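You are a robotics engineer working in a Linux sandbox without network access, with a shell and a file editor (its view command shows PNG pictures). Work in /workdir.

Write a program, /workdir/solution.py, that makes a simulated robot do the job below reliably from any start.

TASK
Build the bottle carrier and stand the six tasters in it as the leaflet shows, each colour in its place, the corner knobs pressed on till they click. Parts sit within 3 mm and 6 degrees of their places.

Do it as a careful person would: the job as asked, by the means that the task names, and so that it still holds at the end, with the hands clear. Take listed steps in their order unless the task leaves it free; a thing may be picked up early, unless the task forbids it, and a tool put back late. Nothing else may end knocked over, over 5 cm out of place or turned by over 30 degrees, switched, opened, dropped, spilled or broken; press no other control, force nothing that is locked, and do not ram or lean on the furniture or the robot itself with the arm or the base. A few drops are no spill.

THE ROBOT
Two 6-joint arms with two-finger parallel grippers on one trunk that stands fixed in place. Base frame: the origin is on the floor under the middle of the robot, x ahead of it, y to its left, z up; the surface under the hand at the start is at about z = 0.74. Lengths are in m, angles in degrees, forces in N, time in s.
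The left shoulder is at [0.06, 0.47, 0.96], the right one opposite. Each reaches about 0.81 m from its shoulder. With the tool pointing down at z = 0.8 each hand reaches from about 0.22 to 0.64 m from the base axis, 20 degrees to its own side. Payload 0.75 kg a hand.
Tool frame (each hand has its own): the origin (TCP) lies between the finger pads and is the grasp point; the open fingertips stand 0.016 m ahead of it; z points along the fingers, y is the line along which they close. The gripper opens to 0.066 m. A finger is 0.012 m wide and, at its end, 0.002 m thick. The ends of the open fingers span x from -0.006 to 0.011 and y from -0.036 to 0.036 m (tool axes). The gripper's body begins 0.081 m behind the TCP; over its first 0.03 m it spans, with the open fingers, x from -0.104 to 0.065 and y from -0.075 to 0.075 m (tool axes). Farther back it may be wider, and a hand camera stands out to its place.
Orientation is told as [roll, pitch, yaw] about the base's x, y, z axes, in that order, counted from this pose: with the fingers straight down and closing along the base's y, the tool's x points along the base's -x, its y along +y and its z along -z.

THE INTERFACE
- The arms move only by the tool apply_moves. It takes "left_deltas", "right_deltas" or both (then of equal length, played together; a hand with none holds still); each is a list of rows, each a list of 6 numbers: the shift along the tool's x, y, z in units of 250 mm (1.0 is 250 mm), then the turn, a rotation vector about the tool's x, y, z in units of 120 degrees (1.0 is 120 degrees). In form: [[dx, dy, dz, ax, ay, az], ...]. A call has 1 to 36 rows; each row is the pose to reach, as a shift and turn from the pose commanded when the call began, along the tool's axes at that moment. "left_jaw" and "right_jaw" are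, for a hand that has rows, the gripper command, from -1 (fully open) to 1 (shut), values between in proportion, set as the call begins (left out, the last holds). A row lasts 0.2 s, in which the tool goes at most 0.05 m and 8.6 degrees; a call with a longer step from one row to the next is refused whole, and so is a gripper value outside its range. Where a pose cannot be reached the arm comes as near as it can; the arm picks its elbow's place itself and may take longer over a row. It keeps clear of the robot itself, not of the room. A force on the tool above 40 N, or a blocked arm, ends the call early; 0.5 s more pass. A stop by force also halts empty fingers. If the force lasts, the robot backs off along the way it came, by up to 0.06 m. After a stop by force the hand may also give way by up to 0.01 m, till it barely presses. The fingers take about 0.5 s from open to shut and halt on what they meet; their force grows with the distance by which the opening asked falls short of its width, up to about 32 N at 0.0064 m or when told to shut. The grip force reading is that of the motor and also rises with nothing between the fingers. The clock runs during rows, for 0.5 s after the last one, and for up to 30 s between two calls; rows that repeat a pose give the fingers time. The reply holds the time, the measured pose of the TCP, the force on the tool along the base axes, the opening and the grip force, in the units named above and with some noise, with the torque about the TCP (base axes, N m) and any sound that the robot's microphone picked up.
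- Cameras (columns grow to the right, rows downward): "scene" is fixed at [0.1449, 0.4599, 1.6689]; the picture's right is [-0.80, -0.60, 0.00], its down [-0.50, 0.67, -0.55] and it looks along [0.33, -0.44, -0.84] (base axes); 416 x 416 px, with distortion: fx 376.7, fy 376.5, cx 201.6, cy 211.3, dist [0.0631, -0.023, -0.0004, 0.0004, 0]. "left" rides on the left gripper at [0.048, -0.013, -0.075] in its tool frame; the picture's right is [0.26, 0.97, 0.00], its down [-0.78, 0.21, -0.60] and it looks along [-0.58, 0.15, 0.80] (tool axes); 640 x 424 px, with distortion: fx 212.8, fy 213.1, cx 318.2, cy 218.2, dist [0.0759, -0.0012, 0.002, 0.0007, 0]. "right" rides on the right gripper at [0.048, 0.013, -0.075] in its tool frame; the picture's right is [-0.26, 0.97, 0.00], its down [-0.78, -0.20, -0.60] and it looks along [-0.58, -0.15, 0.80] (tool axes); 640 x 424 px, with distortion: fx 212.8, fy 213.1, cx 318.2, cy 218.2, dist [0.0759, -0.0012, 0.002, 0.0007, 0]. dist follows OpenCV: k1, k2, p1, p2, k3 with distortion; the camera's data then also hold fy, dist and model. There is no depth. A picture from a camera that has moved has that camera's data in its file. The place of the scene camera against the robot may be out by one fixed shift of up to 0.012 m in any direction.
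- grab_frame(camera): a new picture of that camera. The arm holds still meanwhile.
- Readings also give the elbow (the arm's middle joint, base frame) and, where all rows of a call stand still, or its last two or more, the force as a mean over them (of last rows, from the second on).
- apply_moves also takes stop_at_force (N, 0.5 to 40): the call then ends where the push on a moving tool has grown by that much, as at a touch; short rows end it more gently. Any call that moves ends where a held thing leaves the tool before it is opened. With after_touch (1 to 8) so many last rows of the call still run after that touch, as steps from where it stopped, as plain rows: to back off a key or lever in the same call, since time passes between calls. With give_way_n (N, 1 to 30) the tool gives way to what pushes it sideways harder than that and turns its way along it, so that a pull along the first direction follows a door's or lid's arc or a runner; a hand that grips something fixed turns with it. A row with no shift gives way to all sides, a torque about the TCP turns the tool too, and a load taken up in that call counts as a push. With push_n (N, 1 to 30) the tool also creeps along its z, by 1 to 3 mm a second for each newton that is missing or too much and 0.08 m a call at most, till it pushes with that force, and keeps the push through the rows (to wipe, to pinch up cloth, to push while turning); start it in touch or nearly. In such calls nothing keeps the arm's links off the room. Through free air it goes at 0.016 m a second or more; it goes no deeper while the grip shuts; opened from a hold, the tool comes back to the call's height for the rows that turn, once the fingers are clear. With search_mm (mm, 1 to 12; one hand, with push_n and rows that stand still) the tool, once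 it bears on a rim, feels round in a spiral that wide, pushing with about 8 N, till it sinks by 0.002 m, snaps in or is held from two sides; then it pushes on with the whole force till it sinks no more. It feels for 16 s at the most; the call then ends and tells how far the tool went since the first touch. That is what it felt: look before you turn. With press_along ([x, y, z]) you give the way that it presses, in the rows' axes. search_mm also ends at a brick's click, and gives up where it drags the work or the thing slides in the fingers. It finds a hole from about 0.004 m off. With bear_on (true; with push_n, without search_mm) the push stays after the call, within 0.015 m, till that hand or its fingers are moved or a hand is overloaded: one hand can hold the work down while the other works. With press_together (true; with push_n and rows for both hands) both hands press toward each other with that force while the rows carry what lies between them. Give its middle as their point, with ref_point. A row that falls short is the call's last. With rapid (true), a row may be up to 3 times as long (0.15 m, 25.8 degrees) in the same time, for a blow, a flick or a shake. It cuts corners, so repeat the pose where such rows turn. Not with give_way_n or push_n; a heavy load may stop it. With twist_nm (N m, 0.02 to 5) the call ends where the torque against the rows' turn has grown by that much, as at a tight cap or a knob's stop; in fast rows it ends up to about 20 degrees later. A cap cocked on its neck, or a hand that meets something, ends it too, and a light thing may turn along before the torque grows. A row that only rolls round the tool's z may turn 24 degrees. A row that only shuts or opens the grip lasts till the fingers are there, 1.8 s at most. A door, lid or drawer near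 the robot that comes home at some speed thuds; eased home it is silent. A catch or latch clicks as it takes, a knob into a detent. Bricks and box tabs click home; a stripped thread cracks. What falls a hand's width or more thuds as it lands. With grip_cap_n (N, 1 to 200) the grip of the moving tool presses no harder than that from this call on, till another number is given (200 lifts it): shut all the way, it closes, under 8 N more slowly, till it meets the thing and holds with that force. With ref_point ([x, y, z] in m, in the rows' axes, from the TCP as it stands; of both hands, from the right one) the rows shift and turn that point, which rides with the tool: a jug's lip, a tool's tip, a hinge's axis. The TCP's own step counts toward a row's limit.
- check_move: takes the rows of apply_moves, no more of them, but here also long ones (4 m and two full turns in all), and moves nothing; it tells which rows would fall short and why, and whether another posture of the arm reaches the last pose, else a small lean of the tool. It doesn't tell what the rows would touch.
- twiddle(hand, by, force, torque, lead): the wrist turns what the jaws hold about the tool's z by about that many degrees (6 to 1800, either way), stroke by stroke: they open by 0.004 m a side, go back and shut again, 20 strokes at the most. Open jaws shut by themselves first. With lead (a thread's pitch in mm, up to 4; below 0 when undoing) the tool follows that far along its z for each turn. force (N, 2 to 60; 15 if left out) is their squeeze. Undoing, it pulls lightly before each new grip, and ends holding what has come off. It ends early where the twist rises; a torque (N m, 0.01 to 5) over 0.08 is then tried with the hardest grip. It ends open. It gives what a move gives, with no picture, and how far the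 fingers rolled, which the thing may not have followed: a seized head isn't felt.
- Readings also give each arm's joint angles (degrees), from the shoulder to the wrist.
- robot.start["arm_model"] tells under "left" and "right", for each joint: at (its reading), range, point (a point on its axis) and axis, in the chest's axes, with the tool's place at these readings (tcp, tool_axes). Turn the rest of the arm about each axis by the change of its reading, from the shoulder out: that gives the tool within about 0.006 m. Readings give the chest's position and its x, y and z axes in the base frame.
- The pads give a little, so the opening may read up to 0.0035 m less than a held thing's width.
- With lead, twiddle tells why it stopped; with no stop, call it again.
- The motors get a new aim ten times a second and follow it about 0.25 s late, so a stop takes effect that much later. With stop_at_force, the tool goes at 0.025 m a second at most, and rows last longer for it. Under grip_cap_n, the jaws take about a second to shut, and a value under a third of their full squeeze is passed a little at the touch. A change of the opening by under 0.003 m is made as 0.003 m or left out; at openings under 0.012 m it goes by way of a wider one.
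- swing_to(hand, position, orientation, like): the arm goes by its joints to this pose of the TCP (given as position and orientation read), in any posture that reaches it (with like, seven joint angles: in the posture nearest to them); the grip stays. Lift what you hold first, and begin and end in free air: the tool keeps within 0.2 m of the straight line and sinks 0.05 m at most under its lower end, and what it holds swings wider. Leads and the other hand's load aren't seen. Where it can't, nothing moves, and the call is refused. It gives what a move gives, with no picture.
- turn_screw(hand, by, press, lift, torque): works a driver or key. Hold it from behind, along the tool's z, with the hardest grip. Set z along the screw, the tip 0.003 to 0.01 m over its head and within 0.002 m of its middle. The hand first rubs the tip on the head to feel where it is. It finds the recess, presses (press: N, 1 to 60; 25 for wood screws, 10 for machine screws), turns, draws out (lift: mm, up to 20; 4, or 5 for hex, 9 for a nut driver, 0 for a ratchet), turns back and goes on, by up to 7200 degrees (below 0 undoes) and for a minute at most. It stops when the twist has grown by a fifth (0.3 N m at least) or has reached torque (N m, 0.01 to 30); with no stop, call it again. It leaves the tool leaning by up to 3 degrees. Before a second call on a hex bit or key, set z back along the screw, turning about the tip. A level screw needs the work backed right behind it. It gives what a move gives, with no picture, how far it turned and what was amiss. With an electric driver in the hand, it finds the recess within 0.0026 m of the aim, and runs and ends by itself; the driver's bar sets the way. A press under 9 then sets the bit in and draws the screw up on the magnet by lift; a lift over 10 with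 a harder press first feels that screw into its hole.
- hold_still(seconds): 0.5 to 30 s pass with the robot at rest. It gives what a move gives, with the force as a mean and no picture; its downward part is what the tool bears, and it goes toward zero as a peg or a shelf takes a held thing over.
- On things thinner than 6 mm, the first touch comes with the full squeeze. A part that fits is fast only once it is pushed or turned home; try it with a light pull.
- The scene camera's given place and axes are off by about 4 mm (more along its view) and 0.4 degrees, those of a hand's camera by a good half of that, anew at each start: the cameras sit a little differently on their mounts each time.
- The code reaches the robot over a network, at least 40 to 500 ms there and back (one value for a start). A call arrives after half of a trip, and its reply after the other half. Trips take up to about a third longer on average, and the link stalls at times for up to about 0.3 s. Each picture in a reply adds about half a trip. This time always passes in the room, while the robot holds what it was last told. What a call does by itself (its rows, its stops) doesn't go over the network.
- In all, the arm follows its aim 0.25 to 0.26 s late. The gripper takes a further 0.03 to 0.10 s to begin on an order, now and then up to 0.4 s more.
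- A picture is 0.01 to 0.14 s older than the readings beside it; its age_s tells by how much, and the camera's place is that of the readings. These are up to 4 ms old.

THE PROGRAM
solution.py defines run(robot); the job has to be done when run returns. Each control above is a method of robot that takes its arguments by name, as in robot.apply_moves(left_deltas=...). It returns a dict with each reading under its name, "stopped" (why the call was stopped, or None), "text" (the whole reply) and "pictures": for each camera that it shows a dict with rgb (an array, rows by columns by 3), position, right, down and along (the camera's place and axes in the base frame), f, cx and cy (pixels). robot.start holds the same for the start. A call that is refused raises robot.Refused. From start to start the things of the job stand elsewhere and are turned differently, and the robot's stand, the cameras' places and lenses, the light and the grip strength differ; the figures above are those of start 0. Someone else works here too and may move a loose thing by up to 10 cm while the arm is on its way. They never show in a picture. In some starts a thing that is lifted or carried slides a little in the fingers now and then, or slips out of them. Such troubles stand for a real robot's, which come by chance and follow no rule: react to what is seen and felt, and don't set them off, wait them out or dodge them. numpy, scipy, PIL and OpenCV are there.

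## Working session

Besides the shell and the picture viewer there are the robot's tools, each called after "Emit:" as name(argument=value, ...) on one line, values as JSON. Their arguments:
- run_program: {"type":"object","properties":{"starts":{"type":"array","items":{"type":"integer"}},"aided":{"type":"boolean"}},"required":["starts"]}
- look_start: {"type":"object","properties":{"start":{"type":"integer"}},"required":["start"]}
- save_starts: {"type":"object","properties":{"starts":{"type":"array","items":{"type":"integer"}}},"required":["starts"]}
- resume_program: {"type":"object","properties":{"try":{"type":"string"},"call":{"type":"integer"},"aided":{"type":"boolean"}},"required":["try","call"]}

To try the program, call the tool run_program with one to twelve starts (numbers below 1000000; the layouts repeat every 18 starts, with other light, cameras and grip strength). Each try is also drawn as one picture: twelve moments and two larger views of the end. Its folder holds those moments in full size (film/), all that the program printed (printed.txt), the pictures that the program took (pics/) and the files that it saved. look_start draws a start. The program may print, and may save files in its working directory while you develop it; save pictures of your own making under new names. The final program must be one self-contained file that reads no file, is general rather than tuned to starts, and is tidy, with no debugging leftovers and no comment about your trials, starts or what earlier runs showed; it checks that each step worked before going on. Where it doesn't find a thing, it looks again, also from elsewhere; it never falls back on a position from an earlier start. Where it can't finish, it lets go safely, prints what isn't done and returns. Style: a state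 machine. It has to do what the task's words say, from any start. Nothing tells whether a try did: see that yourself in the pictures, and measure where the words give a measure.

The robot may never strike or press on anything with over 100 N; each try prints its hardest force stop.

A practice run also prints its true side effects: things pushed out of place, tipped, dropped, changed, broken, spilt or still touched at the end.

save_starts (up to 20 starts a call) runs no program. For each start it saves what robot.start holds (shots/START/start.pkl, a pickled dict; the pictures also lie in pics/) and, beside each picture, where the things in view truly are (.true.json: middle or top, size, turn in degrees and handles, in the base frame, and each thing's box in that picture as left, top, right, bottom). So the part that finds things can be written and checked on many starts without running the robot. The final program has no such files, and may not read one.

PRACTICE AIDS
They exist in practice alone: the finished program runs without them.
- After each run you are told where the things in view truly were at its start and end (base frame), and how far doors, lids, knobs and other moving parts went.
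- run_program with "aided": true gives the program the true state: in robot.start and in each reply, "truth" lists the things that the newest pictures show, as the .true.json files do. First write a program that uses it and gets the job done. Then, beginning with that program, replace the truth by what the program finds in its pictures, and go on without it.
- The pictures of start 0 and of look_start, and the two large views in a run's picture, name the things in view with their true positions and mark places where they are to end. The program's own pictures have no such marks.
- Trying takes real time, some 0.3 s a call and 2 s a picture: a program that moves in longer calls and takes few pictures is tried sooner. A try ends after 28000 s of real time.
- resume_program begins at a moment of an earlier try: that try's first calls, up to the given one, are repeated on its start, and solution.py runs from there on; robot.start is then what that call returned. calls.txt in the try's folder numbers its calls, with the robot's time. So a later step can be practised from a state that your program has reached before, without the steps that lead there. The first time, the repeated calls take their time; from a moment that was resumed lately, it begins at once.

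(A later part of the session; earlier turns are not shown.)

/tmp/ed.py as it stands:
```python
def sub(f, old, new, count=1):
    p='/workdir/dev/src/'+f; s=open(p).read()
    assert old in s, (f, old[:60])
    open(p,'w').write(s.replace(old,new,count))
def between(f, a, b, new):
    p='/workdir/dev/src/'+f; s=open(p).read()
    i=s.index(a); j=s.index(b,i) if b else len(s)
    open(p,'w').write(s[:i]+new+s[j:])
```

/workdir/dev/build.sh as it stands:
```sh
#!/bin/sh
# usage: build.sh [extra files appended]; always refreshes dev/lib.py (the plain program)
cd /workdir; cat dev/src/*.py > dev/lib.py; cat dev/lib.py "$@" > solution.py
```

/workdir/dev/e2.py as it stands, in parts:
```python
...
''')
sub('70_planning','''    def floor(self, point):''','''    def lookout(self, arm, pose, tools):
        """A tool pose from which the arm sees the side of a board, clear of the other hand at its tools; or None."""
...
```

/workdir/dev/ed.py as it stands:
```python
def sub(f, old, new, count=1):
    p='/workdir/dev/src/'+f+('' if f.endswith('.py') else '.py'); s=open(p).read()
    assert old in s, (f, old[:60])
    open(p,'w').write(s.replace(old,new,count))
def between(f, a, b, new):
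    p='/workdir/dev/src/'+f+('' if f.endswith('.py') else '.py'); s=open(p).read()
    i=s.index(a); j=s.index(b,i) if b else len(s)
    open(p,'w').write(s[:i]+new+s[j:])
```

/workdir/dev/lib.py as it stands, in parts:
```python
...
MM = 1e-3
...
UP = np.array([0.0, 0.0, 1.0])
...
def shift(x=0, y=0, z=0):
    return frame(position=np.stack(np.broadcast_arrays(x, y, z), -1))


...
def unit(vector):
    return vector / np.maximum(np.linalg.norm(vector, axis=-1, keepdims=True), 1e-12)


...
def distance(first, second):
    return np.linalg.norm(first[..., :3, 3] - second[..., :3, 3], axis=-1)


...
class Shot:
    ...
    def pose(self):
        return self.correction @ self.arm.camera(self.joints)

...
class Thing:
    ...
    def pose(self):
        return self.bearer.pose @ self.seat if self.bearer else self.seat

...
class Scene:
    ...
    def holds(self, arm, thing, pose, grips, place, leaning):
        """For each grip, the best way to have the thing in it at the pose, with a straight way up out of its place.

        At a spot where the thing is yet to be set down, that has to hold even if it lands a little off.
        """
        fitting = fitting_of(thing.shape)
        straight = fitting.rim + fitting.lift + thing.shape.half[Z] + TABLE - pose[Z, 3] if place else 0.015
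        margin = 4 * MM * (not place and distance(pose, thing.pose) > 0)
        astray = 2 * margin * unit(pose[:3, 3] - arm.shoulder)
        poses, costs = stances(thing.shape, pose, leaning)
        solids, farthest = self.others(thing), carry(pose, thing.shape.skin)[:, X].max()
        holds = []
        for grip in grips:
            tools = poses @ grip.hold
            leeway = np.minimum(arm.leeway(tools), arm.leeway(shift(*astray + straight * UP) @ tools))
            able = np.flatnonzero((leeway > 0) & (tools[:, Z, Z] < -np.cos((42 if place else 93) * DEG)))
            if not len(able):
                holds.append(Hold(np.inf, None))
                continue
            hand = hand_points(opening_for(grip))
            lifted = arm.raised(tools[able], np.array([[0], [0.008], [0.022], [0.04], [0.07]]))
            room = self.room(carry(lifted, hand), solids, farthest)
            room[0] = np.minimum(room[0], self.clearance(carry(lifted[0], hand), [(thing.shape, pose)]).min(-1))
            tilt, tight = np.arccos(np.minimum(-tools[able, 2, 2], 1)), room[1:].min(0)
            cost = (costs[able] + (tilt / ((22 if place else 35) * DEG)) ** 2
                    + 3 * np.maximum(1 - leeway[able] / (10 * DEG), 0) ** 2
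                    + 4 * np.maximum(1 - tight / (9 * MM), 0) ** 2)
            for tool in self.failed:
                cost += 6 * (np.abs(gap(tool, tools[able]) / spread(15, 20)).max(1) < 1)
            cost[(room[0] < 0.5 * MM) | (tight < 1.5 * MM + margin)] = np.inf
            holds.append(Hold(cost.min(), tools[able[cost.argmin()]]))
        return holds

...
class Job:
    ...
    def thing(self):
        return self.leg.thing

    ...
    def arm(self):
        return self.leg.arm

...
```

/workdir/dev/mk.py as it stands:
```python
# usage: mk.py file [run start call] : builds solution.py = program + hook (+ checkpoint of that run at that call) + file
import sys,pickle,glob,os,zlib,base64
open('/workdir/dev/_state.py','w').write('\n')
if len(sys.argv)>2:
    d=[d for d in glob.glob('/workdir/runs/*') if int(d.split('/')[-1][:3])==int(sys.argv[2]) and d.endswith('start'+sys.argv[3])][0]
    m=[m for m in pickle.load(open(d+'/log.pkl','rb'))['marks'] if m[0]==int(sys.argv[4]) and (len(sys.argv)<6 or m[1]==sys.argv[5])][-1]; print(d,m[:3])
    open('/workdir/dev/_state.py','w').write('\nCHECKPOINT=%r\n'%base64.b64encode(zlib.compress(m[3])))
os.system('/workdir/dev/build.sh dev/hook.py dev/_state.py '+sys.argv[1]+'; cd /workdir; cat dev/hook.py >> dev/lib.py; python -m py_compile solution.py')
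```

```bash
cd /workdir/dev; sed -n 325,350p src/80_job.py; cat t_flip.py; cat t_tmp.py; cat hook.py; cat x_all.py
```

```text
        if base is None:
            raise Trouble("the base doesn't show")
        calibration.new_spot(base)
        for arm in self.arms:
            self.views[arm] += self.gauge(arm, self.views[arm])
        self.base_placed = False
        return self.take_stock

    def take_stock(self):
        """Finds all the things in the pictures of the last survey."""
        scene, left, right = self.scene, self.views[self.left], self.views[self.right]
        scene.outline = table_outline(left + right)
        self.find_slab(scene.rack, left, lambda: find_rack(left, scene.laden(scene.rack)))
        self.find_slab(scene.tray, right, lambda: find_tray(right, [(RACK, scene.rack.pose), (BASE, scene.base.pose)]))
        if scene.load_of(scene.base):
            self.seek_carrier(self.left)
        for thing in [thing for thing in scene.loose if thing.shape not in BOARDS]:
            views = open_views(left + right, thing.shape, thing.pose, scene.others(thing, scene.tray), 4)
            found = fit(thing.shape, thing.pose, views, spread(3, (3, 3, 0.01)), others=scene.others(thing))
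            if found.score < 0.55 or thing.shape is BOTTLE and colour_of(found.pose, views) != thing.name:
                scene.things.remove(thing)
        for shots in (right, right + left):
            scene.things += [Thing(colour_of(bottle.pose, shots), bottle.pose)
                             for bottle in find_bottles(shots, scene.others(), scene.lacking(BOTTLE))]
            scene.things += [Thing("knob", knob.pose)
                             for knob in find_knobs(shots, scene.others(), scene.outline, scene.lacking(KNOB))]
from util import *
R=Run(40,48,final=False)
J=job_at(R,917,'choose'); S=J.scene
for t in S.things: t.placings=0
K=[t for t in S.loose if t.shape is KNOB][0]; S.set_free(K,frame(position=K.pose[:3,3])@DOWN)
for i in range(5):
    t0=time.time(); L=S.next_leg(J.arms); tl=lambda p:round(np.degrees(np.arccos(-(p@L.grip.hold)[2,2])))
    print(round(time.time()-t0),L.thing.name,L.arm.side,round(L.cost,1),L.start[:3,3].round(3),round(np.degrees(np.arccos(np.clip(L.start[2,2],-1,1)))),tl(L.start),(L.arm.solve(L.start@L.grip.hold)/DEG).round(),'->',L.end[:3,3].round(3),round(np.degrees(np.arccos(np.clip(L.end[2,2],-1,1)))),tl(L.end),L.place)
    if L.place: break
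    L.thing.put(L.end if abs(L.end[2,2])<.5 else shift(*L.end[:2,3],S.floor(L.end[:3,3])+.008)@turn(Y,np.pi*(L.end[2,2]<0)))
from util import *
R=Run(41,66,final=False)
for call in (613,710,995):
    J=job_at(R,call,'choose'); S=J.scene
    for i in range(6):
        t0=time.time(); L=S.next_leg(J.arms); tl=lambda p:round(np.degrees(np.arccos(np.clip(p[2,2],-1,1))))
        print(call,round(time.time()-t0),L.arm.side[0],'cost %.1f'%L.cost,(L.start[:3,3]*1e3).round(),tl(L.thing.pose),'tool',180-tl(L.start@L.grip.hold),'->',(L.end[:3,3]*1e3).round(),tl(L.end),'tool',180-tl(L.end@L.grip.hold),'PLACE' if L.place else '',flush=True)
        if L.place: break
        L.thing.put(shift(.002,.001)@(L.end if abs(L.end[2,2])<.5 else shift(*L.end[:2,3],S.floor(L.end[:3,3])+.008)@turn(Y,np.pi*(L.end[2,2]<0))))

import resource, pickle, time, traceback, base64, zlib, io, sys
np.set_printoptions(precision=2, suppress=True, linewidth=200)
LOG = {'shots': [], 'marks': [], 'fits': []}
U = np.array([1e3]*3+[57.296]*3)
NAMED = {k: v for k, v in globals().items() if isinstance(v, (Boxes, Lathe))}
_picture = Arm.picture
def picture(self):
    s = _picture(self); s.number = len(LOG['shots'])
    LOG['shots'].append((self.side, s.joints, s.opening, self.errors.copy(), self.reply['t']))
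    return s
Arm.picture = picture
class Counted:
    def __init__(s, robot, n): s.robot, s.n, s.start, s.Refused = robot, n, robot.start, robot.Refused
    def __getattr__(s, name):
        f = getattr(s.robot, name)
        def g(**k):
            s.n += 1; r = f(**k)
            if name == 'grab_frame': LOG.setdefault('truth', []).append(r.get('truth'))
            return r
        return g
class P(pickle.Pickler):
    def persistent_id(s, o):
        if isinstance(o, Counted): return 'robot'
        if isinstance(o, Shot): return 'none'
        if isinstance(o, dict) and 'pictures' in o: return 'reply'
        if isinstance(o, type) and globals().get(o.__name__) is o: return 'class ' + o.__name__
        for k, v in NAMED.items():
            if v is o: return k
def pack(o):
    b = io.BytesIO(); P(b).dump(o); return b.getvalue()
def unpack(data, robot=None):
    class Q(pickle.Unpickler):
        def persistent_load(s, k):
            return robot if k == 'robot' else None if k == 'none' else (robot.start if robot else {}) if k == 'reply' else globals()[k[6:]] if k.startswith('class ') else NAMED[k]
    return Q(io.BytesIO(data)).load()
def dump(job=None):
    if job is not None:
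        LOG['errors'] = {a.side: a.errors for a in job.arms}; LOG['spots'] = job.calibration.spots
    pickle.dump(LOG, open('log.pkl', 'wb'))
def say(*a): LOG.setdefault('said', []).append(' '.join(map(str, a)))
def traced(name, keep):
    f = globals()[name]
    def g(*a, **k):
        r = f(*a, **k); keep(r, *a, **k); return r
    globals()[name] = g
CHECKPOINT = None
def drive(robot, until=lambda job, state: False, on_trouble=None):
    if CHECKPOINT:
        data = zlib.decompress(base64.b64decode(CHECKPOINT)); R = Counted(robot, 0)
        job, name, R.n = unpack(data, R); state = getattr(job, name)
        for k, v in dict(watcher=None, pending=None, unclicked=0, vain_surveys=0).items(): job.__dict__.setdefault(k, v)
    else:
        R = Counted(robot, 0); job = Job(R); state = job.start
    try:
        while state and not until(job, state.__name__):
            LOG['marks'].append((R.n, state.__name__, len(LOG['shots']), pack((job, state.__name__, R.n))))
            say(f'[{R.n} {state.__name__} {job.thing.name + " " + job.arm.side[0] if job.leg else ""} pic{len(LOG["shots"])}]'); LOG.setdefault('cpu', []).append((state.__name__, time.process_time(), resource.getrusage(0).ru_maxrss // 1024, time.time()))
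            def traced_state(state=state):
                try: return state()
                except Trouble as e: say('TROUBLE', state.__name__, e); raise
                except Exception: say('ERROR', traceback.format_exc()[-700:]); raise
            traced_state.__name__ = state.__name__
            was = state.__name__; state = job.step(traced_state)
            if was == 'finish': break
        if state: LOG['marks'].append((R.n, state.__name__, len(LOG['shots']), pack((job, state.__name__, R.n))))
    except Exception:
        say(traceback.format_exc()); print(traceback.format_exc()[-500:])
    dump(job); open('said.txt', 'w').write('\n'.join(LOG.get('said', [])) + '\n')
    return job
def watch(name):
    f = getattr(Job, name)
    def g(job, *a):
        b0, h0, t0 = job.scene.base.pose, job.in_hand, (job.thing.pose if job.leg else None)
        try: r = f(job, *a)
        except Trouble as e: raise
        d = gap(b0, job.scene.base.pose) if name == 'find_carrier' else gap(h0, job.in_hand) if name == 'find_in_hand' else gap(t0, job.thing.pose)
        say(' ', name, f'pic{len(LOG["shots"])-1} {r.score:.2f} {r.count}', (d * U).round(1)); return r
    setattr(Job, name, g)
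for n in ('find_again',): watch(n)
def keep(name):
    f = getattr(Job, name)
    def g(job, *a):
        r = f(job, *a); LOG[name] = float(r.score); return r
    setattr(Job, name, g)
keep('find_carrier'); keep('find_in_hand')
_fit_carrier = Job.fit_carrier
def fit_carrier(job, *a, **k):
    r = _fit_carrier(job, *a, **k); LOG['side'] = (r.score, gap(job.scene.base.pose, r.pose)); return r
Job.fit_carrier = fit_carrier
traced('find_seated', lambda r, shape, seat, *a: say('  seated', f'{r.score:.2f}', (gap(seat, r.pose) * U).round(1)))
traced('find_moved', lambda r, shape, seat, *a: say('  moved', f'{r.score:.2f}', (gap(seat, r.pose) * U).round(1)))
_observe = Job.observe
def observe(job, *m):
    b0, h0, k = job.scene.base.pose, job.in_hand, len(LOG['shots'])
    r = _observe(job, *m); a = job.leg.arm
    e = gap(job.scene.base.pose @ job.goal @ shift(z=-job.thing.shape.half[Z]), a.tool() @ job.foot) * U
    job.side_score = LOG['side']; LOG.setdefault('obs', {})[k] = pack(job)
    say(f'  pic{k} n{a.robot.n}', e.round(1), f"W{LOG['side'][0]:.2f}" if job.watcher else '', f"B{LOG['find_carrier']:.2f}", (gap(b0, job.scene.base.pose) * U)[[0, 1, 5]].round(1), f"H{LOG['find_in_hand']:.2f}", (gap(h0, job.in_hand) * U)[[0, 2, 4]].round(1) if r else '', 'F', a.reply[a.side + '_wrist_force'][2], true_of(job) if LOG['truth'][-1] else '')
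    return r
Job.observe = observe

def true_of(job):
    T = LOG['truth'][-1]; T = T['things'] if isinstance(T, dict) else T
    p = (job.leg.arm.tool() @ job.in_hand if job.in_hand is not None else job.thing.pose)[:3, 3]
    t = min(T, key=lambda t: np.linalg.norm(p - t['centre']))
    return f"T dz{(t['centre'][2]-p[2])*1e3:.0f} t{t['tilt']}" if np.linalg.norm(p - t['centre']) < .02 else ''
def save_said(job): dump(job); open('said.txt', 'w').write('\n'.join(LOG.get('said', [])) + '\n')

_listen = Arm.listen
def listen(a, r):
    for l in r.get('text', '').splitlines():
        if l.startswith('heard'): say('  SOUND', l)
    return _listen(a, r)
Arm.listen = listen
_press = Arm.press
def press(a, q, f, p):
    _press(a, q, f, p); say('  press', -f[2], a.reply[a.side + '_wrist_force'], ((a.tool() @ p - a.tool(q) @ p)[:3, 3] * 1e3).round(1))
Arm.press = press
def run(robot):
    drive(robot, lambda job, state: job.troubles > 5)
```

```bash
cd /workdir/dev; cat src/40_arm.py
```

```text
# ---------------------------------------------------------------- the arms

UPPER_ARM, FOREARM, HAND, BEND = np.hypot(0.3, 0.06), 0.3, 0.1997, np.arctan2(0.06, 0.3)
# The joints' ranges: those that plans keep to, and those that no move may leave.
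PLANNED = np.array([[-120, -70, 27, -150, 11, -168], [120, 69, 160, 150, 120, 168]]) * DEG
POSSIBLE = np.array([[-170, -100, 14, -172, 4, -174], [170, 70, 172, 172, 125, 174]]) * DEG
STIFFNESS = np.array([87, 258, 240, 45, 94, 17])
OPEN, REACH, OVERHEAD = 0.066, 0.598, TABLE + 0.135
# How far joint offsets, the shoulder's place and the camera's seat may be from what the readings assume.
ERROR_DOUBT = np.r_[np.array([0.7, 0.5, 0.5, 2.5, 2.5, 2.5]) * DEG, np.array([8, 3, 3]) * MM, spread(2.5, 0.25)]


class Arm:
    """One arm: its kinematics, the errors of its readings, and moves that allow for sag and friction."""

    def __init__(self, robot, side):
        self.robot, self.side = robot, side
        self.sign = 1 if side == "left" else -1
        self.shoulder = np.array([0.06, 0.47 * self.sign, 0.96])
        self.seat = shift(47.7 * MM, -12.6 * MM * self.sign, -75.1 * MM) \
            @ turn(Z, (90.04 - 14.82 * self.sign) * DEG) @ turn(X, -36.62 * DEG)
        self.parking = shift(0.24, self.shoulder[Y], 1.04) @ DOWN
        self.errors = np.zeros(15)
        self.sag_error, self.lag_error, self.droop = np.zeros((3, 6))
        self.camera_offsets, self.highlights = [], [np.percentile(robot.start["pictures"][side]["rgb"], 90)]
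        self.aim, self.load, self.clicked = None, [], False
        self.note(robot.start)

    # ---- kinematics

    def forward(self, joints):
        waist, shoulder, elbow, twist, pitch, roll = np.moveaxis(joints, -1, 0)
        return (shift(*self.shoulder) @ turn(Z, waist) @ turn(Y, shoulder + BEND) @ shift(z=UPPER_ARM)
                @ turn(Y, elbow - BEND) @ shift(z=FOREARM) @ turn(Z, twist) @ turn(Y, pitch) @ turn(Z, roll)
                @ shift(z=HAND))

    def backward(self, pose):
        x, y, z = np.moveaxis(pose[..., :3, 3] - HAND * pose[..., :3, 2] - self.shoulder, -1, 0)
        bend = np.arccos(np.clip((x * x + y * y + z * z - UPPER_ARM ** 2 - FOREARM ** 2)
                                 / (2 * UPPER_ARM * FOREARM), -1, 1))
        waist = np.arctan2(y, x)
        lean = np.arctan2(np.hypot(x, y), z) - np.arctan2(FOREARM * np.sin(bend), UPPER_ARM + FOREARM * np.cos(bend))
        rest = inverse(turn(Z, waist) @ turn(Y, lean + bend)) @ pose
        return np.stack([waist, lean - BEND, bend + BEND, np.arctan2(rest[..., 1, 2], rest[..., 0, 2]),
                         np.arccos(np.clip(rest[..., 2, 2], -1, 1)), np.arctan2(rest[..., 2, 1], -rest[..., 2, 0])], -1)

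    def tool(self, joints=None):
        """Where the tool truly is at these joint readings."""
        return shift(*self.errors[6:9]) @ self.forward((self.joints if joints is None else joints) + self.errors[:6])

    @property
    def mount(self):
        return self.seat @ motion(self.errors[9:])

    def camera(self, joints):
        return self.tool(joints) @ self.mount

    def solve(self, pose):
        """The joint readings at which the tool is truly at the pose."""
        return self.backward(shift(*-self.errors[6:9]) @ pose) - self.errors[:6]

    def leeway(self, pose, limits=PLANNED):
        """How far the joints stay from their limits at the pose; below 0 it is out of reach."""
        joints = self.solve(pose)
        return np.minimum(joints - limits[0], limits[1] - joints).min(-1)

    def stretch(self, pose):
        """The way from the shoulder to the wrist at the pose."""
        return pose[..., :3, 3] - HAND * pose[..., :3, 2] - self.shoulder - self.errors[6:9]

    def raised(self, pose, heights):
        """The pose lifted by the heights, and drawn in where the arm is too short for that."""
        poses = shift(z=heights) @ pose
        way = self.stretch(poses)
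        most = np.maximum(REACH, np.linalg.norm(self.stretch(pose), axis=-1)) ** 2 - way[..., Z] ** 2
        keep = np.minimum(np.sqrt(np.maximum(most, 0)) / np.hypot(way[..., X], way[..., Y]), 1)
        return shift((keep - 1) * way[..., X], (keep - 1) * way[..., Y]) @ poses

    def viewpoint(self, point, away, yaw, lean=0, sway=0):
        """A tool pose above everything that points at the point; no farther away or more aslant than it has to be."""
        outward = np.arctan2(*(point - self.shoulder)[1::-1])
        roll = np.clip((yaw - outward + np.pi) % (2 * np.pi) - np.pi, -150 * DEG, 150 * DEG)
        leans, aways = (grid.ravel() for grid in np.meshgrid(np.linspace(lean, 60 * DEG, 25), away + np.arange(12) / 100))
        poses = (shift(*point) @ turn(Z, outward) @ turn(Y, -leans) @ turn(X, sway) @ turn(Z, roll) @ DOWN
                 @ shift(z=-aways))
        able = (self.leeway(poses) > 3 * DEG) & (carry(poses, self.points)[..., Z].min(-1) > OVERHEAD - 0.01)
        return poses[able.argmax()] if able.any() else None

    def sag(self, joints):
        """How far the joints hang beyond their aim, and how far friction lets them trail it."""
        reach = UPPER_ARM * np.sin(joints[1] + BEND) + FOREARM * np.sin(joints[1] + joints[2])
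        lever = (turn(Y, joints[1] + joints[2]) @ turn(Z, joints[3]) @ turn(Y, joints[4]))[0, 2]
        return (np.array([0, 2.3 * reach, 0.4, 0, 0.37 * lever, 0]) * DEG + self.sag_error,
                np.array([0.24, 1.5 * reach, 0.33, 0.1, 0.1, 0.27]) * DEG + self.lag_error)

    # ---- readings and pictures

    def listen(self, reply):
        sounds = [line for line in reply.get("text", "").splitlines() if line.startswith("heard")]
        self.clicked |= any("snap" in sound or "click" in sound for sound in sounds)
        return reply

    def note(self, reply):
        self.reply = self.listen(reply)
        turned = Rotation.from_euler("xyz", reply[self.side + "_orientation"], degrees=True).as_matrix()
        self.read = frame(turned, reply[self.side + "_position"]) @ DOWN
        self.joints = self.backward(self.read)
        self.opening = reply[self.side + "_gripper_width"]

    @property
    def gain(self):
        """By how much this camera's pictures are brightened."""
        return float(np.clip(205 / np.median(self.highlights), 1, 4))

    def picture(self):
        picture = self.listen(self.robot.grab_frame(camera=self.side))["pictures"][self.side]
        self.highlights.append(np.percentile(picture["rgb"], 90))
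        axes = Rotation.from_matrix(np.transpose([picture["right"], picture["down"], picture["along"]]))
        read = frame(axes.as_matrix(), picture["position"]) @ inverse(self.seat)
        self.camera_offsets.append(self.read[:3, 3] - read[:3, 3])
        return Shot(self, picture, self.backward(shift(*np.median(self.camera_offsets, axis=0)) @ read))

    # ---- moves

    def swing(self, joints):
        """Goes to the joints in one sweep, which also tells the motors' aim again."""
        self.aim = joints - self.sag(joints)[0]
        pose = self.forward(self.aim)
        angles = Rotation.from_matrix((pose @ DOWN)[:3, :3]).as_euler("xyz", degrees=True)
        posture = np.insert(joints / DEG * [-self.sign, 1, 1, -self.sign, 1, -self.sign], 2, 0)
        self.note(self.robot.swing_to(hand=self.side, position=pose[:3, 3].tolist(),
                                      orientation=angles.tolist(), like=posture.tolist()))

    def send(self, aims, slack=spread(35, 9)):
        """Gives the motors these aims, one row or more for each; slack is how far the tool may stay from them."""
        path = np.array([self.aim, *aims])
        while True:
            steps = gap(self.forward(path[:-1]), self.forward(path[1:])) / spread(48, 8.3)
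            long = np.flatnonzero(np.linalg.norm(steps.reshape(-1, 2, 3), axis=2).max(1) > 1)
            if not len(long):
                break
            path = np.insert(path, long + 1, (path[long] + path[long + 1]) / 2, axis=0)
        for first in range(1, len(path), 36):
            part = path[first:first + 36]
            rows = gap(self.forward(self.aim), self.forward(part)) / spread(250, 120)
            self.note(self.robot.apply_moves(**{self.side + "_deltas": rows.tolist()}))
            self.aim = part[-1]
            short = np.abs(gap(self.forward(self.aim + self.sag(self.aim)[0]), self.read) / slack).max() > 1
            if self.reply["stopped"] or short:
                self.aim = self.joints
                raise Trouble(f"the {self.side} arm didn't get there: {self.reply['stopped'] or 'it fell short'}")

    def follow(self, path, learn=True, droop=0):
        """Goes through the joint readings of the path, then centres the aims in the friction band."""
        aims, last, way = [], self.joints, np.zeros(6)
        for joints in path:
            moving = np.abs(joints - last) > 0.02 * DEG
            way, last = np.where(moving, np.sign(joints - last), way), np.where(moving, joints, last)
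            sag, lag = self.sag(joints)
            aims.append(np.where(way, joints - sag - droop + way * lag, self.aim))
        self.send(aims + 2 * aims[-1:] + [aims[-1] - way * lag])
        if learn:
            miss = np.clip(self.joints - path[-1], -0.5 * DEG, 0.5 * DEG)
            self.sag_error += 0.15 * miss * np.abs(way)
            self.lag_error -= 0.07 * miss * way

    def line(self, goal, pace=0.02, learn=True):
        """Moves the tool straight to the goal, by pace in each row."""
        start = self.tool()
        step = gap(start, goal)
        count = int(max(np.linalg.norm(step[:3]), np.linalg.norm(step[3:]) * 0.2) / pace) + 1
        poses = start @ motion(np.outer(np.arange(1, count + 1) / count, step))
        if self.leeway(poses, POSSIBLE).min() < 0:
            raise Trouble(f"the {self.side} arm can't reach along the line")
        self.follow(self.solve(poses), learn)

    def settle(self, goal, tolerance):
        """Moves straight to the goal, and again while the pads are farther from it than the tolerance."""
        for count in range(4):
            self.line(goal, pace=0.012)
            miss = distance(self.tool() @ PAD, goal @ PAD)
            if miss > (9 if count else 15) * MM:
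                raise Trouble(f"something is in the {self.side} hand's way")
            if miss < tolerance:
                return

    def sink(self, goal):
        """Goes down to the goal in short moves, learning how the joints droop under their load; stops if held up."""
        rise = (self.tool() - goal)[Z, 3]
        for height in np.linspace(rise, 0, int(abs(rise) / 0.01) + 2)[1:]:
            joints = self.solve(shift(z=height) @ goal)
            self.follow([joints], learn=False, droop=self.droop)
            if (self.tool() - goal)[Z, 3] > height + 8 * MM:
                return
            if height:
                self.droop = np.clip(self.droop + 0.3 * (self.joints - joints), -DEG, DEG)

    @property
    def points(self):
        """Points all over the hand and what it holds, in the tool frame."""
        return np.vstack([hand_points(OPEN), *self.load])

    def way_up(self, pose, pace=0.025):
        """Joint readings that take the hand from the pose to above everything."""
        height = max(OVERHEAD - carry(pose, self.points)[:, Z].min(), 0)
        return self.solve(self.raised(pose, np.linspace(0, height, int(height / pace) + 2)))

    def way_to(self, goal):
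        """Joint readings that take the hand up, over everything and down to the goal."""
        up, down = self.way_up(self.tool()), self.way_up(goal)[::-1]
        count = int(np.abs((down[0] - up[-1]) * [2, 2, 1.6, 1, 1, 0.9]).max() / (6 * DEG)) + 3
        across = up[-1] + np.outer(0.5 - 0.5 * np.cos(np.linspace(0, np.pi, count)), down[0] - up[-1])[1:-1]
        for _ in range(3):
            lowest = carry(self.tool(across), self.points)[..., Z].min(-1)
            across[:, 1] -= np.maximum(OVERHEAD - lowest, 0) / 0.5
        return np.vstack([up[1:], across, down])

    def travel(self, goal):
        self.follow(self.way_to(goal))

    def jaws(self, opening):
        """Opens the fingers to a width or, with 0, grips; returns the opening reached."""
        command = {self.side + "_deltas": [[0] * 6] * 3, self.side + "_jaw": float(1 - 2 * min(opening / OPEN, 1))}
        self.note(self.robot.apply_moves(**command))
        return self.opening

    def touch_down(self):
        """Lowers the hand till it, or what it holds, touches something."""
        depth = carry(self.tool(), self.points)[:, Z].min() - TABLE + 5 * MM
        start = self.forward(self.aim)
        rows = gap(start, shift(z=-np.linspace(0, depth, 21)[1:]) @ start) / spread(250, 120)
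        self.note(self.robot.apply_moves(stop_at_force=8, **{self.side + "_deltas": rows.tolist()}))
        self.aim = self.joints

    def crossing(self, entry, point):
        """How the joints' errors show at a point of the tool, once the shoulder has dipped it to the entry's height.

        Returns the joints at the entry pose, how the point rises with each, and its six errors for each.
        """
        target = self.solve(entry)
        slopes = gap(self.tool(target) @ point, self.tool(target + 1e-4 * np.eye(6)) @ point) / 1e-4
        rise = slopes[:, :3] @ (entry @ point)[Z, :3]
        return target, rise, slopes - np.outer(rise / rise[1], slopes[1])

    def poised(self, entry, point, tolerance):
        target, _, slopes = self.crossing(entry, point)
        return np.linalg.norm((self.joints - target) @ slopes / tolerance) < 1

    def take_aim(self, entry, point, tolerance, lift):
        """Poises the tool over the entry pose, so that a dip of the shoulder alone takes the point through it.

        Only the waist turns smoothly; the other joints move in small jumps, so they are drawn back and set anew
        till they happen to stop well. tolerance is the error allowed in each of the point's six axes.
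        """
        target, rise, slopes = self.crossing(entry, point)
        slopes, joint_axes = slopes / tolerance, np.eye(6)
        above = target + joint_axes[1] * lift / rise[1]
        if np.abs(self.joints - above).max() > 0.6 * DEG:
            self.follow([above + joint_axes[1] * 4 * MM / rise[1], above], learn=False)
        for count in range(12):
            miss = (self.joints - target) @ slopes
            if np.linalg.norm(miss) < 1 + count / 24:
                return
            cures = []
            for joint in (0, 2, 3, 4, 5):
                free = sorted({0, joint})
                step = np.linalg.lstsq(slopes[free].T, -miss, rcond=None)[0] @ joint_axes[free]
                cures.append((np.linalg.norm(miss + step @ slopes) + 0.45 * (joint > 0), joint, step))
            _, joint, step = min(cures, key=lambda cure: cure[0])
            back = joint_axes[joint] * np.sign(rise[joint]) * CHANCE.uniform(0.7, 1.3) * DEG * (joint > 0)
            self.follow([self.joints + step + back, self.joints + step], learn=False)

    def dip(self, depth, point):
        """Lowers a point of the tool by the shoulder alone."""
        rise = self.crossing(self.tool(), point)[1][1]
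        self.follow(self.joints - np.outer(np.linspace(0, depth, 6)[1:] / rise, np.eye(6)[1]), learn=False)

    def press(self, joints, force, point):
        """Has a point of the tool, which bears on something at these joints, push with a force given in the base frame."""
        places = (self.tool(joints + 1e-4 * np.vstack([np.zeros(6), np.eye(6)])) @ point)[:, :3, 3]
        torques = (places[1:] - places[0]) @ force / 1e-4
        sag, lag = self.sag(joints)
        aim = joints - sag + torques / STIFFNESS + np.clip(torques / STIFFNESS, -lag, lag)
        self.send([*np.linspace(self.aim, aim, 5)[1:], aim], slack=np.inf)
```

```bash
cd /workdir/dev; cat > /tmp/e.py <<'EOF'
from ed import *
sub('70_planning', '''        At a spot where the thing is yet to be set down, that has to hold even if it lands a little off.
''', '''        At a spot where the thing is yet to be set down, that should hold even if it lands a little off.
''')
sub('70_planning', '''        margin = 4 * MM * (not place and distance(pose, thing.pose) > 0)
        astray = 2 * margin * unit(pose[:3, 3] - arm.shoulder)
''', '''        risk = 12 * (not place and distance(pose, thing.pose) > 0)
        astray = shift(*8 * MM * unit(pose[:3, 3] - arm.shoulder))
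''')
sub('70_planning', '''            tools = poses @ grip.hold
            leeway = np.minimum(arm.leeway(tools), arm.leeway(shift(*astray + straight * UP) @ tools))
''', '''            tools = poses @ grip.hold
            leeway = np.minimum(arm.leeway(tools), arm.leeway(shift(z=straight) @ tools))
''')
sub('70_planning', '''                    + 4 * np.maximum(1 - tight / (9 * MM), 0) ** 2)
''', '''                    + 4 * np.maximum(1 - tight / (9 * MM), 0) ** 2
                    + risk * ((tight < 5.5 * MM) | (arm.leeway(shift(z=straight) @ astray @ tools[able]) < 0)))
''')
sub('70_planning', '''(tight < 1.5 * MM + margin)]''', '''(tight < 1.5 * MM)]''')
EOF
python /tmp/e.py 2>&1 || PYTHONPATH=. python /tmp/e.py; ./build.sh; cat hook.py >> lib.py; export OMP_NUM_THREADS=1; (timeout 500 python t_flip.py > /tmp/a.txt 2>&1 &) ; timeout 500 python t_tmp.py; cat /tmp/a.txt
```

```text
Traceback (most recent call last):
  File "/tmp/e.py", line 2, in <module>
    sub('70_planning', '''        At a spot where the thing is yet to be set down, that has to hold even if it lands a little off.
    ~~~^^^^^^^^^^^^^^^^^^^^^^^^^^^^^^^^^^^^^^^^^^^^^^^^^^^^^^^^^^^^^^^^^^^^^^^^^^^^^^^^^^^^^^^^^^^^^^^^^^^^^^^^^^^^^^^^^^^^^^^^^^^
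  File "/tmp/ed.py", line 2, in sub
    p='/workdir/dev/src/'+f; s=open(p).read()
                               ~~~~^^^
FileNotFoundError: [Errno 2] No such file or directory: '/workdir/dev/src/70_planning'
613 47 r cost 25.3 [646. -35. 748.] 179 tool 48 -> [ 400. -290.  754.] 90 tool 42 
613 45 r cost 17.3 [ 402. -289.  754.] 90 tool 2 -> [ 400. -290.  754.] 90 tool 2 
613 45 r cost 14.8 [ 402. -289.  754.] 90 tool 34 -> [400. -20. 754.] 90 tool 35 
613 47 l cost 9.4 [402. -19. 754.] 90 tool 51 -> [490. 205. 822.] 0 tool 40 PLACE
710 40 l cost 14.2 [401. -20. 748.] 1 tool 56 -> [580. 190. 754.] 30 tool 26 
710 2 l cost 2.7 [582. 191. 748.] 0 tool 8 -> [490. 205. 822.] 0 tool 8 PLACE
995 18 r cost 21.0 [ 643. -137.  758.] 2 tool 32 -> [400. -20. 754.] 30 tool 2 
995 23 l cost 14.4 [402. -19. 748.] 0 tool 56 -> [580. 190. 754.] 30 tool 26 
995 1 l cost 2.7 [582. 191. 748.] 0 tool 8 -> [375. 207. 821.] 0 tool 8 PLACE
Traceback (most recent call last):
  File "/workdir/dev/t_flip.py", line 7, in <module>
    t0=time.time(); L=S.next_leg(J.arms); tl=lambda p:round(np.degrees(np.arccos(-(p@L.grip.hold)[2,2])))
                      ~~~~~~~~~~^^^^^^^^
  File "/workdir/dev/lib.py", line 1512, in next_leg
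    raise Trouble(f"there is no way to bring a {self.vacant[0].name} to its place")
lib.Trouble: there is no way to bring a knob to its placeTraceback (most recent call last):
  File "/tmp/e.py", line 2, in <module>
    sub('70_planning', '''        At a spot where the thing is yet to be set down, that has to hold even if it lands a little off.
    ~~~^^^^^^^^^^^^^^^^^^^^^^^^^^^^^^^^^^^^^^^^^^^^^^^^^^^^^^^^^^^^^^^^^^^^^^^^^^^^^^^^^^^^^^^^^^^^^^^^^^^^^^^^^^^^^^^^^^^^^^^^^^^
    ''', '''        At a spot where the thing is yet to be set down, that should hold even if it lands a little off.
    ^^^^^^^^^^^^^^^^^^^^^^^^^^^^^^^^^^^^^^^^^^^^^^^^^^^^^^^^^^^^^^^^^^^^^^^^^^^^^^^^^^^^^^^^^^^^^^^^^^^^^^^^^^^^^^^^
    ''')
    ^^^^
  File "/tmp/ed.py", line 2, in sub
    p='/workdir/dev/src/'+f; s=open(p).read()
                               ~~~~^^^
FileNotFoundError: [Errno 2] No such file or directory: '/workdir/dev/src/70_planning'
```

```bash
cd /workdir/dev; cat ed.py; cat /tmp/ed.py; rm -f /tmp/ed.py; cp /tmp/e.py ./e_tmp.py; python e_tmp.py; ./build.sh; cat hook.py >> lib.py; export OMP_NUM_THREADS=1; (timeout 500 python t_flip.py > /tmp/a.txt 2>&1 &) ; timeout 500 python t_tmp.py; cat /tmp/a.txt
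```

```text
def sub(f, old, new, count=1):
    p='/workdir/dev/src/'+f+('' if f.endswith('.py') else '.py'); s=open(p).read()
    assert old in s, (f, old[:60])
    open(p,'w').write(s.replace(old,new,count))
def between(f, a, b, new):
    p='/workdir/dev/src/'+f+('' if f.endswith('.py') else '.py'); s=open(p).read()
    i=s.index(a); j=s.index(b,i) if b else len(s)
    open(p,'w').write(s[:i]+new+s[j:])
def sub(f, old, new, count=1):
    p='/workdir/dev/src/'+f; s=open(p).read()
    assert old in s, (f, old[:60])
    open(p,'w').write(s.replace(old,new,count))
def between(f, a, b, new):
    p='/workdir/dev/src/'+f; s=open(p).read()
    i=s.index(a); j=s.index(b,i) if b else len(s)
    open(p,'w').write(s[:i]+new+s[j:])
613 50 r cost 25.3 [646. -35. 748.] 179 tool 48 -> [ 400. -290.  754.] 90 tool 42 
613 51 r cost 17.3 [ 402. -289.  754.] 90 tool 2 -> [ 400. -290.  754.] 90 tool 2 
613 50 r cost 14.8 [ 402. -289.  754.] 90 tool 34 -> [400. -20. 754.] 90 tool 35 
613 50 l cost 9.4 [402. -19. 754.] 90 tool 51 -> [490. 205. 822.] 0 tool 40 PLACE
710 42 l cost 14.2 [401. -20. 748.] 1 tool 56 -> [580. 190. 754.] 30 tool 26 
710 2 l cost 2.7 [582. 191. 748.] 0 tool 8 -> [490. 205. 822.] 0 tool 8 PLACE
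995 19 r cost 20.8 [ 643. -137.  758.] 2 tool 32 -> [400. -20. 754.] 30 tool 2 
995 24 l cost 14.4 [402. -19. 748.] 0 tool 56 -> [580. 190. 754.] 30 tool 26 
995 1 l cost 2.7 [582. 191. 748.] 0 tool 8 -> [375. 207. 821.] 0 tool 8 PLACE
29 knob right 46.6 [ 0.65 -0.04  0.75] 180 52 [ 35.  67.  51.  37.  12. -45.] -> [ 0.56 -0.05  0.75] 90 38 None
28 knob right 26.0 [ 0.56 -0.05  0.75] 90 17 [ 39.  66.  39.   3.  58. 126.] -> [ 0.55 -0.12  0.76] 90 14 None
31 knob right 20.7 [ 0.55 -0.12  0.76] 90 10 [ 39.  58.  51. -11.  63. -47.] -> [ 0.55 -0.12  0.76] 90 2 None
29 knob right 16.3 [ 0.55 -0.12  0.76] 90 34 [ 48.  66.  42. -38.  75. -77.] -> [ 0.4  -0.02  0.75] 90 35 None
30 knob left 9.2 [ 0.4  -0.02  0.75] 90 51 [-69.  62.  59.  53.  63. -99.] -> [0.38 0.21 0.82] 0 40 Place(step=7, name='knob', x=-83.5, y=-57, z=68.5, yaw=0)
```

```bash
cd /workdir; rm dev/e_tmp.py; python dev/mk.py dev/x_all.py; python -c "import ast;ast.parse(open('solution.py').read())"; rm -rf /tmp/src_043; cp -r dev/src /tmp/src_043
```

```text
(no output)
```

Emit:
run_program(starts=[19,57,40,44,49], aided=true)

```text
start 19: the program ran to its end; ended at 2196 s after 902 calls; force stops 0; side effects: none; picture: runs/043_start19/film.png
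truly, at the start (base frame, m): carrier base middle [0.396, 0.096, 0.782], turned 20.0 degrees; side slat middle [0.313, 0.336, 0.765], turned -78.0 degrees; side slat middle [0.348, 0.343, 0.765], turned -78.0 degrees; side slat middle [0.383, 0.351, 0.765], turned -78.0 degrees; side slat middle [0.419, 0.358, 0.765], turned -78.0 degrees; long divider middle [0.454, 0.365, 0.772], turned -78.0 degrees; short divider middle [0.489, 0.373, 0.772], turned -78.0 degrees; short divider middle [0.524, 0.38, 0.772], turned -78.0 degrees; end board middle [0.56, 0.387, 0.78], turned -78.0 degrees; end board middle [0.595, 0.395, 0.78], turned -78.0 degrees; berry taster bottle middle [0.497, -0.108, 0.798], turned 0.0 degrees; ginger taster bottle middle [0.308, -0.264, 0.788], turned -125.0 degrees; lime taster bottle middle [0.568, -0.29, 0.798], turned 174.0 degrees; lime taster bottle middle [0.423, -0.142, 0.798], turned -147.0 degrees; ginger taster bottle middle [0.66, -0.122, 0.762], turned 90.0 degrees; berry taster bottle middle [0.29, -0.091, 0.788], turned -156.0 degrees
truly, at the end (base frame, m): carrier base middle [0.36, 0.052, 0.782], turned 5.0 degrees; side slat middle [0.356, 0.106, 0.769], turned 5.0 degrees; side slat middle [0.365, -0.002, 0.769], turned 5.0 degrees; side slat middle [0.356, 0.106, 0.799], turned 5.0 degrees; side slat middle [0.365, -0.002, 0.799], turned 5.0 degrees; long divider middle [0.361, 0.052, 0.776], turned 4.0 degrees; short divider middle [0.334, 0.05, 0.776], turned 95.0 degrees; short divider middle [0.387, 0.054, 0.776], turned 95.0 degrees; end board middle [0.28, 0.045, 0.784], turned -85.0 degrees; end board middle [0.44, 0.058, 0.784], turned 95.0 degrees; berry taster bottle middle [0.306, 0.076, 0.802],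 turned 165.0 degrees; ginger taster bottle middle [0.358, 0.078, 0.802], turned -65.0 degrees; lime taster bottle middle [0.31, 0.02, 0.802], turned 174.0 degrees; lime taster bottle middle [0.411, 0.082, 0.802], turned -88.0 degrees; ginger taster bottle middle [0.363, 0.026, 0.802], turned -174.0 degrees; berry taster bottle middle [0.415, 0.031, 0.802], turned 174.0 degrees

start 57: the program ran to its end; ended at 2409 s after 1032 calls; force stops 0; side effects: none; picture: runs/043_start57/film.png
truly, at the start (base frame, m): carrier base middle [0.478, 0.111, 0.782], turned 82.0 degrees; side slat middle [0.297, 0.428, 0.765], turned -90.0 degrees; side slat middle [0.333, 0.428, 0.765], turned -90.0 degrees; side slat middle [0.369, 0.428, 0.765], turned -90.0 degrees; side slat middle [0.405, 0.428, 0.765], turned -90.0 degrees; long divider middle [0.441, 0.428, 0.772], turned -90.0 degrees; short divider middle [0.477, 0.428, 0.772], turned -90.0 degrees; short divider middle [0.513, 0.429, 0.772], turned -90.0 degrees; end board middle [0.549, 0.429, 0.78], turned -90.0 degrees; end board middle [0.585, 0.429, 0.78], turned -90.0 degrees; berry taster bottle middle [0.623, -0.148, 0.788], turned 156.0 degrees; ginger taster bottle middle [0.308, -0.071, 0.788], turned -98.0 degrees; lime taster bottle middle [0.417, -0.075, 0.798], turned -34.0 degrees; lime taster bottle middle [0.557, 0.031, 0.762], turned -180.0 degrees; ginger taster bottle middle [0.543, -0.243, 0.798], turned 0.0 degrees; berry taster bottle middle [0.465, -0.239, 0.798], turned 103.0 degrees
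truly, at the end (base frame, m): carrier base middle [0.336, 0.073, 0.782], turned 82.0 degrees; side slat middle [0.282, 0.08, 0.769], turned -98.0 degrees; side slat middle [0.39, 0.065, 0.799], turned -98.0 degrees; side slat middle [0.282, 0.08, 0.799], turned -98.0 degrees; long divider middle [0.337, 0.073, 0.776], turned -98.0 degrees; short divider middle [0.34, 0.099, 0.776], turned 172.0 degrees; short divider middle [0.333, 0.047, 0.776], turned 171.0 degrees; end board middle [0.347, 0.153, 0.784], turned -8.0 degrees; end board middle [0.325, -0.007, 0.784], turned -8.0 degrees; berry taster bottle middle [0.37, 0.121, 0.802], turned -144.0 degrees; ginger taster bottle middle [0.362, 0.069, 0.802], turned 22.0 degrees; lime taster bottle middle [0.356, 0.018, 0.802], turned 176.0 degrees; lime taster bottle middle [0.318, 0.128, 0.802], turned 7.0 degrees; ginger taster bottle middle [0.311, 0.077, 0.802], turned -136.0 degrees; berry taster bottle middle [0.304, 0.025, 0.802], turned 102.0 degrees; corner knob middle [0.404, 0.148, 0.823], turned 5.0 degrees
pick: something is in the right hand's way

start 40: the program ran to its end; ended at 2000 s after 922 calls; force stops 0; side effects: none; picture: runs/043_start40/film.png
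truly, at the start (base frame, m): carrier base middle [0.425, 0.033, 0.782], turned 38.0 degrees; side slat middle [0.3, 0.315, 0.765], turned -90.0 degrees; side slat middle [0.336, 0.315, 0.765], turned -90.0 degrees; side slat middle [0.372, 0.315, 0.765], turned -90.0 degrees; side slat middle [0.408, 0.315, 0.765], turned -90.0 degrees; long divider middle [0.444, 0.315, 0.772], turned -90.0 degrees; short divider middle [0.48, 0.315, 0.772], turned -90.0 degrees; short divider middle [0.516, 0.315, 0.772], turned -90.0 degrees; end board middle [0.552, 0.315, 0.78], turned -90.0 degrees; end board middle [0.588, 0.315, 0.78], turned -90.0 degrees; berry taster bottle middle [0.659, -0.166, 0.762], turned -98.0 degrees; ginger taster bottle middle [0.419, -0.36, 0.798], turned -27.0 degrees; lime taster bottle middle [0.615, -0.394, 0.788], turned -80.0 degrees; lime taster bottle middle [0.382, -0.24, 0.798], turned -11.0 degrees; ginger taster bottle middle [0.512, -0.147, 0.798], turned -138.0 degrees; berry taster bottle middle [0.615, -0.256, 0.788], turned -110.0 degrees
truly, at the end (base frame, m): carrier base middle [0.361, 0.046, 0.782], turned 69.0 degrees; side slat middle [0.412, 0.026, 0.769], turned -111.0 degrees; side slat middle [0.311, 0.065, 0.769], turned -111.0 degrees; side slat middle [0.412, 0.026, 0.799], turned -111.0 degrees; side slat middle [0.31, 0.065, 0.799], turned -111.0 degrees; long divider middle [0.361, 0.045, 0.776], turned -111.0 degrees; short divider middle [0.351, 0.021, 0.776], turned 159.0 degrees; short divider middle [0.371, 0.07, 0.776], turned -21.0 degrees; end board middle [0.391, 0.121, 0.784], turned -21.0 degrees; end board middle [0.333, -0.03, 0.784], turned -21.0 degrees; berry taster bottle middle [0.318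, 0.006, 0.802], turned -76.0 degrees; ginger taster bottle middle [0.336, 0.054, 0.802], turned 33.0 degrees; lime taster bottle middle [0.356, 0.105, 0.802], turned -35.0 degrees; lime taster bottle middle [0.367, -0.014, 0.802], turned -11.0 degrees; ginger taster bottle middle [0.385, 0.035, 0.802], turned 72.0 degrees; berry taster bottle middle [0.404, 0.085, 0.802], turned -50.0 degrees

start 44: the program ran to its end; ended at 1759 s after 733 calls; force stops 0; side effects: none; picture: runs/043_start44/film.png
truly, at the start (base frame, m): carrier base middle [0.405, 0.046, 0.782], turned 11.0 degrees; side slat middle [0.314, 0.311, 0.765], turned -96.0 degrees; side slat middle [0.35, 0.307, 0.765], turned -96.0 degrees; side slat middle [0.385, 0.304, 0.765], turned -96.0 degrees; side slat middle [0.421, 0.3, 0.765], turned -96.0 degrees; long divider middle [0.457, 0.297, 0.772], turned -96.0 degrees; short divider middle [0.493, 0.293, 0.772], turned -96.0 degrees; short divider middle [0.529, 0.29, 0.772], turned -96.0 degrees; end board middle [0.565, 0.286, 0.78], turned -96.0 degrees; end board middle [0.6, 0.283, 0.78], turned -96.0 degrees; berry taster bottle middle [0.485, -0.314, 0.798], turned -52.0 degrees; ginger taster bottle middle [0.693, -0.327, 0.762], turned -94.0 degrees; lime taster bottle middle [0.424, -0.054, 0.765], turned -8.0 degrees; lime taster bottle middle [0.586, -0.249, 0.798], turned 156.0 degrees; ginger taster bottle middle [0.337, -0.302, 0.788], turned -154.0 degrees; berry taster bottle middle [0.454, -0.193, 0.798], turned -122.0 degrees
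truly, at the end (base frame, m): carrier base middle [0.357, 0.041, 0.782], turned 1.0 degrees; side slat middle [0.355, 0.096, 0.769], turned 1.0 degrees; side slat middle [0.358, -0.013, 0.769], turned 1.0 degrees; side slat middle [0.356, 0.096, 0.799], turned 1.0 degrees; side slat middle [0.336, -0.065, 0.743], turned -11.0 degrees; long divider middle [0.497, 0.12, 0.742], turned -95.0 degrees; short divider middle [0.506, 0.109, 0.746], turned -13.0 degrees; short divider middle [0.311, 0.039, 0.756], turned 91.0 degrees; end board middle [0.276, 0.04, 0.784], turned 91.0 degrees; end board middle [0.437, 0.044, 0.784], turned 91.0 degrees; berry taster bottle middle [0.485, -0.314, 0.798], turned -52.0 degrees; ginger taster bottle middle [0.693, -0.327, 0.762], turned -94.0 degrees; lime taster bottle middle [0.405, -0.259, 0.772], turned 45.0 degrees; lime taster bottle middle [0.586, -0.249, 0.798], turned 156.0 degrees; ginger taster bottle middle [0.337, -0.302, 0.788], turned -154.0 degrees; berry taster bottle middle [0.454, -0.193, 0.798], turned -122.0 degrees
lower: the base isn't where it was
lower: the base isn't where it was
check: the short divider doesn't show in its place
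pick: the short divider isn't where it was
pick: the short divider isn't where it was
pick: the short divider isn't where it was

start 49: the program ran to its end; ended at 1490 s after 424 calls; force stops 0; side effects: none; picture: runs/043_start49/film.png
truly, at the start (base frame, m): carrier base middle [0.409, 0.088, 0.782], turned 20.0 degrees; side slat middle [0.317, 0.32, 0.765], turned -85.0 degrees; side slat middle [0.353, 0.323, 0.765], turned -85.0 degrees; side slat middle [0.389, 0.326, 0.765], turned -85.0 degrees; side slat middle [0.425, 0.33, 0.765], turned -85.0 degrees; long divider middle [0.46, 0.333, 0.772], turned -85.0 degrees; short divider middle [0.496, 0.336, 0.772], turned -85.0 degrees; short divider middle [0.532, 0.339, 0.772], turned -85.0 degrees; end board middle [0.568, 0.343, 0.78], turned -85.0 degrees; end board middle [0.604, 0.346, 0.78], turned -85.0 degrees; berry taster bottle middle [0.641, -0.066, 0.78], turned 74.0 degrees; ginger taster bottle middle [0.661, -0.236, 0.762], turned -86.0 degrees; lime taster bottle middle [0.474, -0.156, 0.798], turned 28.0 degrees; lime taster bottle middle [0.517, -0.057, 0.798], turned -14.0 degrees; ginger taster bottle middle [0.283, -0.194, 0.788], turned -79.0 degrees; berry taster bottle middle [0.302, -0.26, 0.788], turned 172.0 degrees
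truly, at the end (base frame, m): carrier base middle [0.469, 0.092, 0.782], turned 21.0 degrees; side slat middle [0.317, 0.32, 0.765], turned -85.0 degrees; side slat middle [0.353, 0.323, 0.765], turned -85.0 degrees; side slat middle [0.389, 0.326, 0.765], turned -85.0 degrees; side slat middle [0.425, 0.33, 0.765], turned -85.0 degrees; long divider middle [0.46, 0.333, 0.772], turned -85.0 degrees; short divider middle [0.496, 0.336, 0.772], turned -85.0 degrees; short divider middle [0.532, 0.339, 0.772], turned -85.0 degrees; end board middle [0.568, 0.343, 0.78], turned -85.0 degrees; end board middle [0.604, 0.346, 0.78], turned -85.0 degrees; berry taster bottle middle [0.641, -0.066, 0.78], turned 74.0 degrees; ginger taster bottle middle [0.661, -0.236, 0.762], turned -86.0 degrees; lime taster bottle middle [0.474, -0.156, 0.798], turned 28.0 degrees; lime taster bottle middle [0.517, -0.057, 0.798], turned -14.0 degrees; ginger taster bottle middle [0.283, -0.194, 0.788], turned -79.0 degrees; berry taster bottle middle [0.302, -0.26, 0.788], turned 172.0 degrees
place_base: the base isn't where it was
calibrate: the right camera doesn't show the base clearly
calibrate: the right camera doesn't show the base clearly
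calibrate: the right camera doesn't show the base clearly
calibrate: the right camera doesn't show the base clearly
calibrate: the right camera doesn't show the base clearly
```

```bash
cd /workdir/dev; export OMP_NUM_THREADS=1; python judge.py 43; echo; cat ../runs/043_start49/said.txt | cut -c1-170 | head -50
```

```text
043_start19 15 []
043_start40 15 []
043_start44 15 [('side sla', [-22.8, -51.4, -25.8], -12.0, 90), ('long div', [141.4, 76.5, -33.8], 84.0, 90), ('short di', [123.9, 65.4, -29.8], 76.0, 90), ('short di', [-19.8, -1.2, -19.8], 0.0, 90)]
043_start49 15 [('side sla', [-60.2, 213.1, -3.8], 74.0, 0), ('side sla', [-25.5, 203.0, -3.8], 74.0, 0), ('side sla', [9.2, 192.9, -3.8], 74.0, 0), ('side sla', [44.2, 183.8, -3.8], 74.0, 0)]
043_start57 15 []
side slat 12 mean [0.5 0.3 0.2 0.6 0.  0. ] max [0.7 0.7 0.2 0.8 0.  0. ]
long divider 3 mean [0.7 0.5 0.2 1.  0.3 0. ] max [1.  1.  0.2 1.  1.  0. ]
short divider 6 mean [0.3 0.5 0.2 0.7 0.2 0.2] max [0.8 0.7 0.2 0.9 1.  1. ]
end board 6 mean [0.2 0.6 0.2 0.8 0.  0. ] max [0.5 1.1 0.2 1.2 0.  0. ]
bottle 18 mean [0.7 0.7 0.2 1.1 0.  0. ] max [1.7 2.4 0.2 2.5 0.  0. ]

[0 start  pic0]
[2 survey  pic0]
[37 calibrate  pic17]
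[64 take_stock  pic29]
[64 choose  pic29]
[64 place_base  pic29]
TROUBLE place_base the base isn't where it was
[69 recover  pic30]
[77 survey  pic30]
[113 calibrate  pic47]
TROUBLE calibrate the right camera doesn't show the base clearly
[140 recover  pic59]
[148 survey  pic59]
[184 calibrate  pic76]
TROUBLE calibrate the right camera doesn't show the base clearly
[211 recover  pic88]
[219 survey  pic88]
[255 calibrate  pic105]
TROUBLE calibrate the right camera doesn't show the base clearly
[282 recover  pic117]
[290 survey  pic117]
[326 calibrate  pic134]
TROUBLE calibrate the right camera doesn't show the base clearly
[353 recover  pic146]
[361 survey  pic146]
[397 calibrate  pic163]
TROUBLE calibrate the right camera doesn't show the base clearly
```

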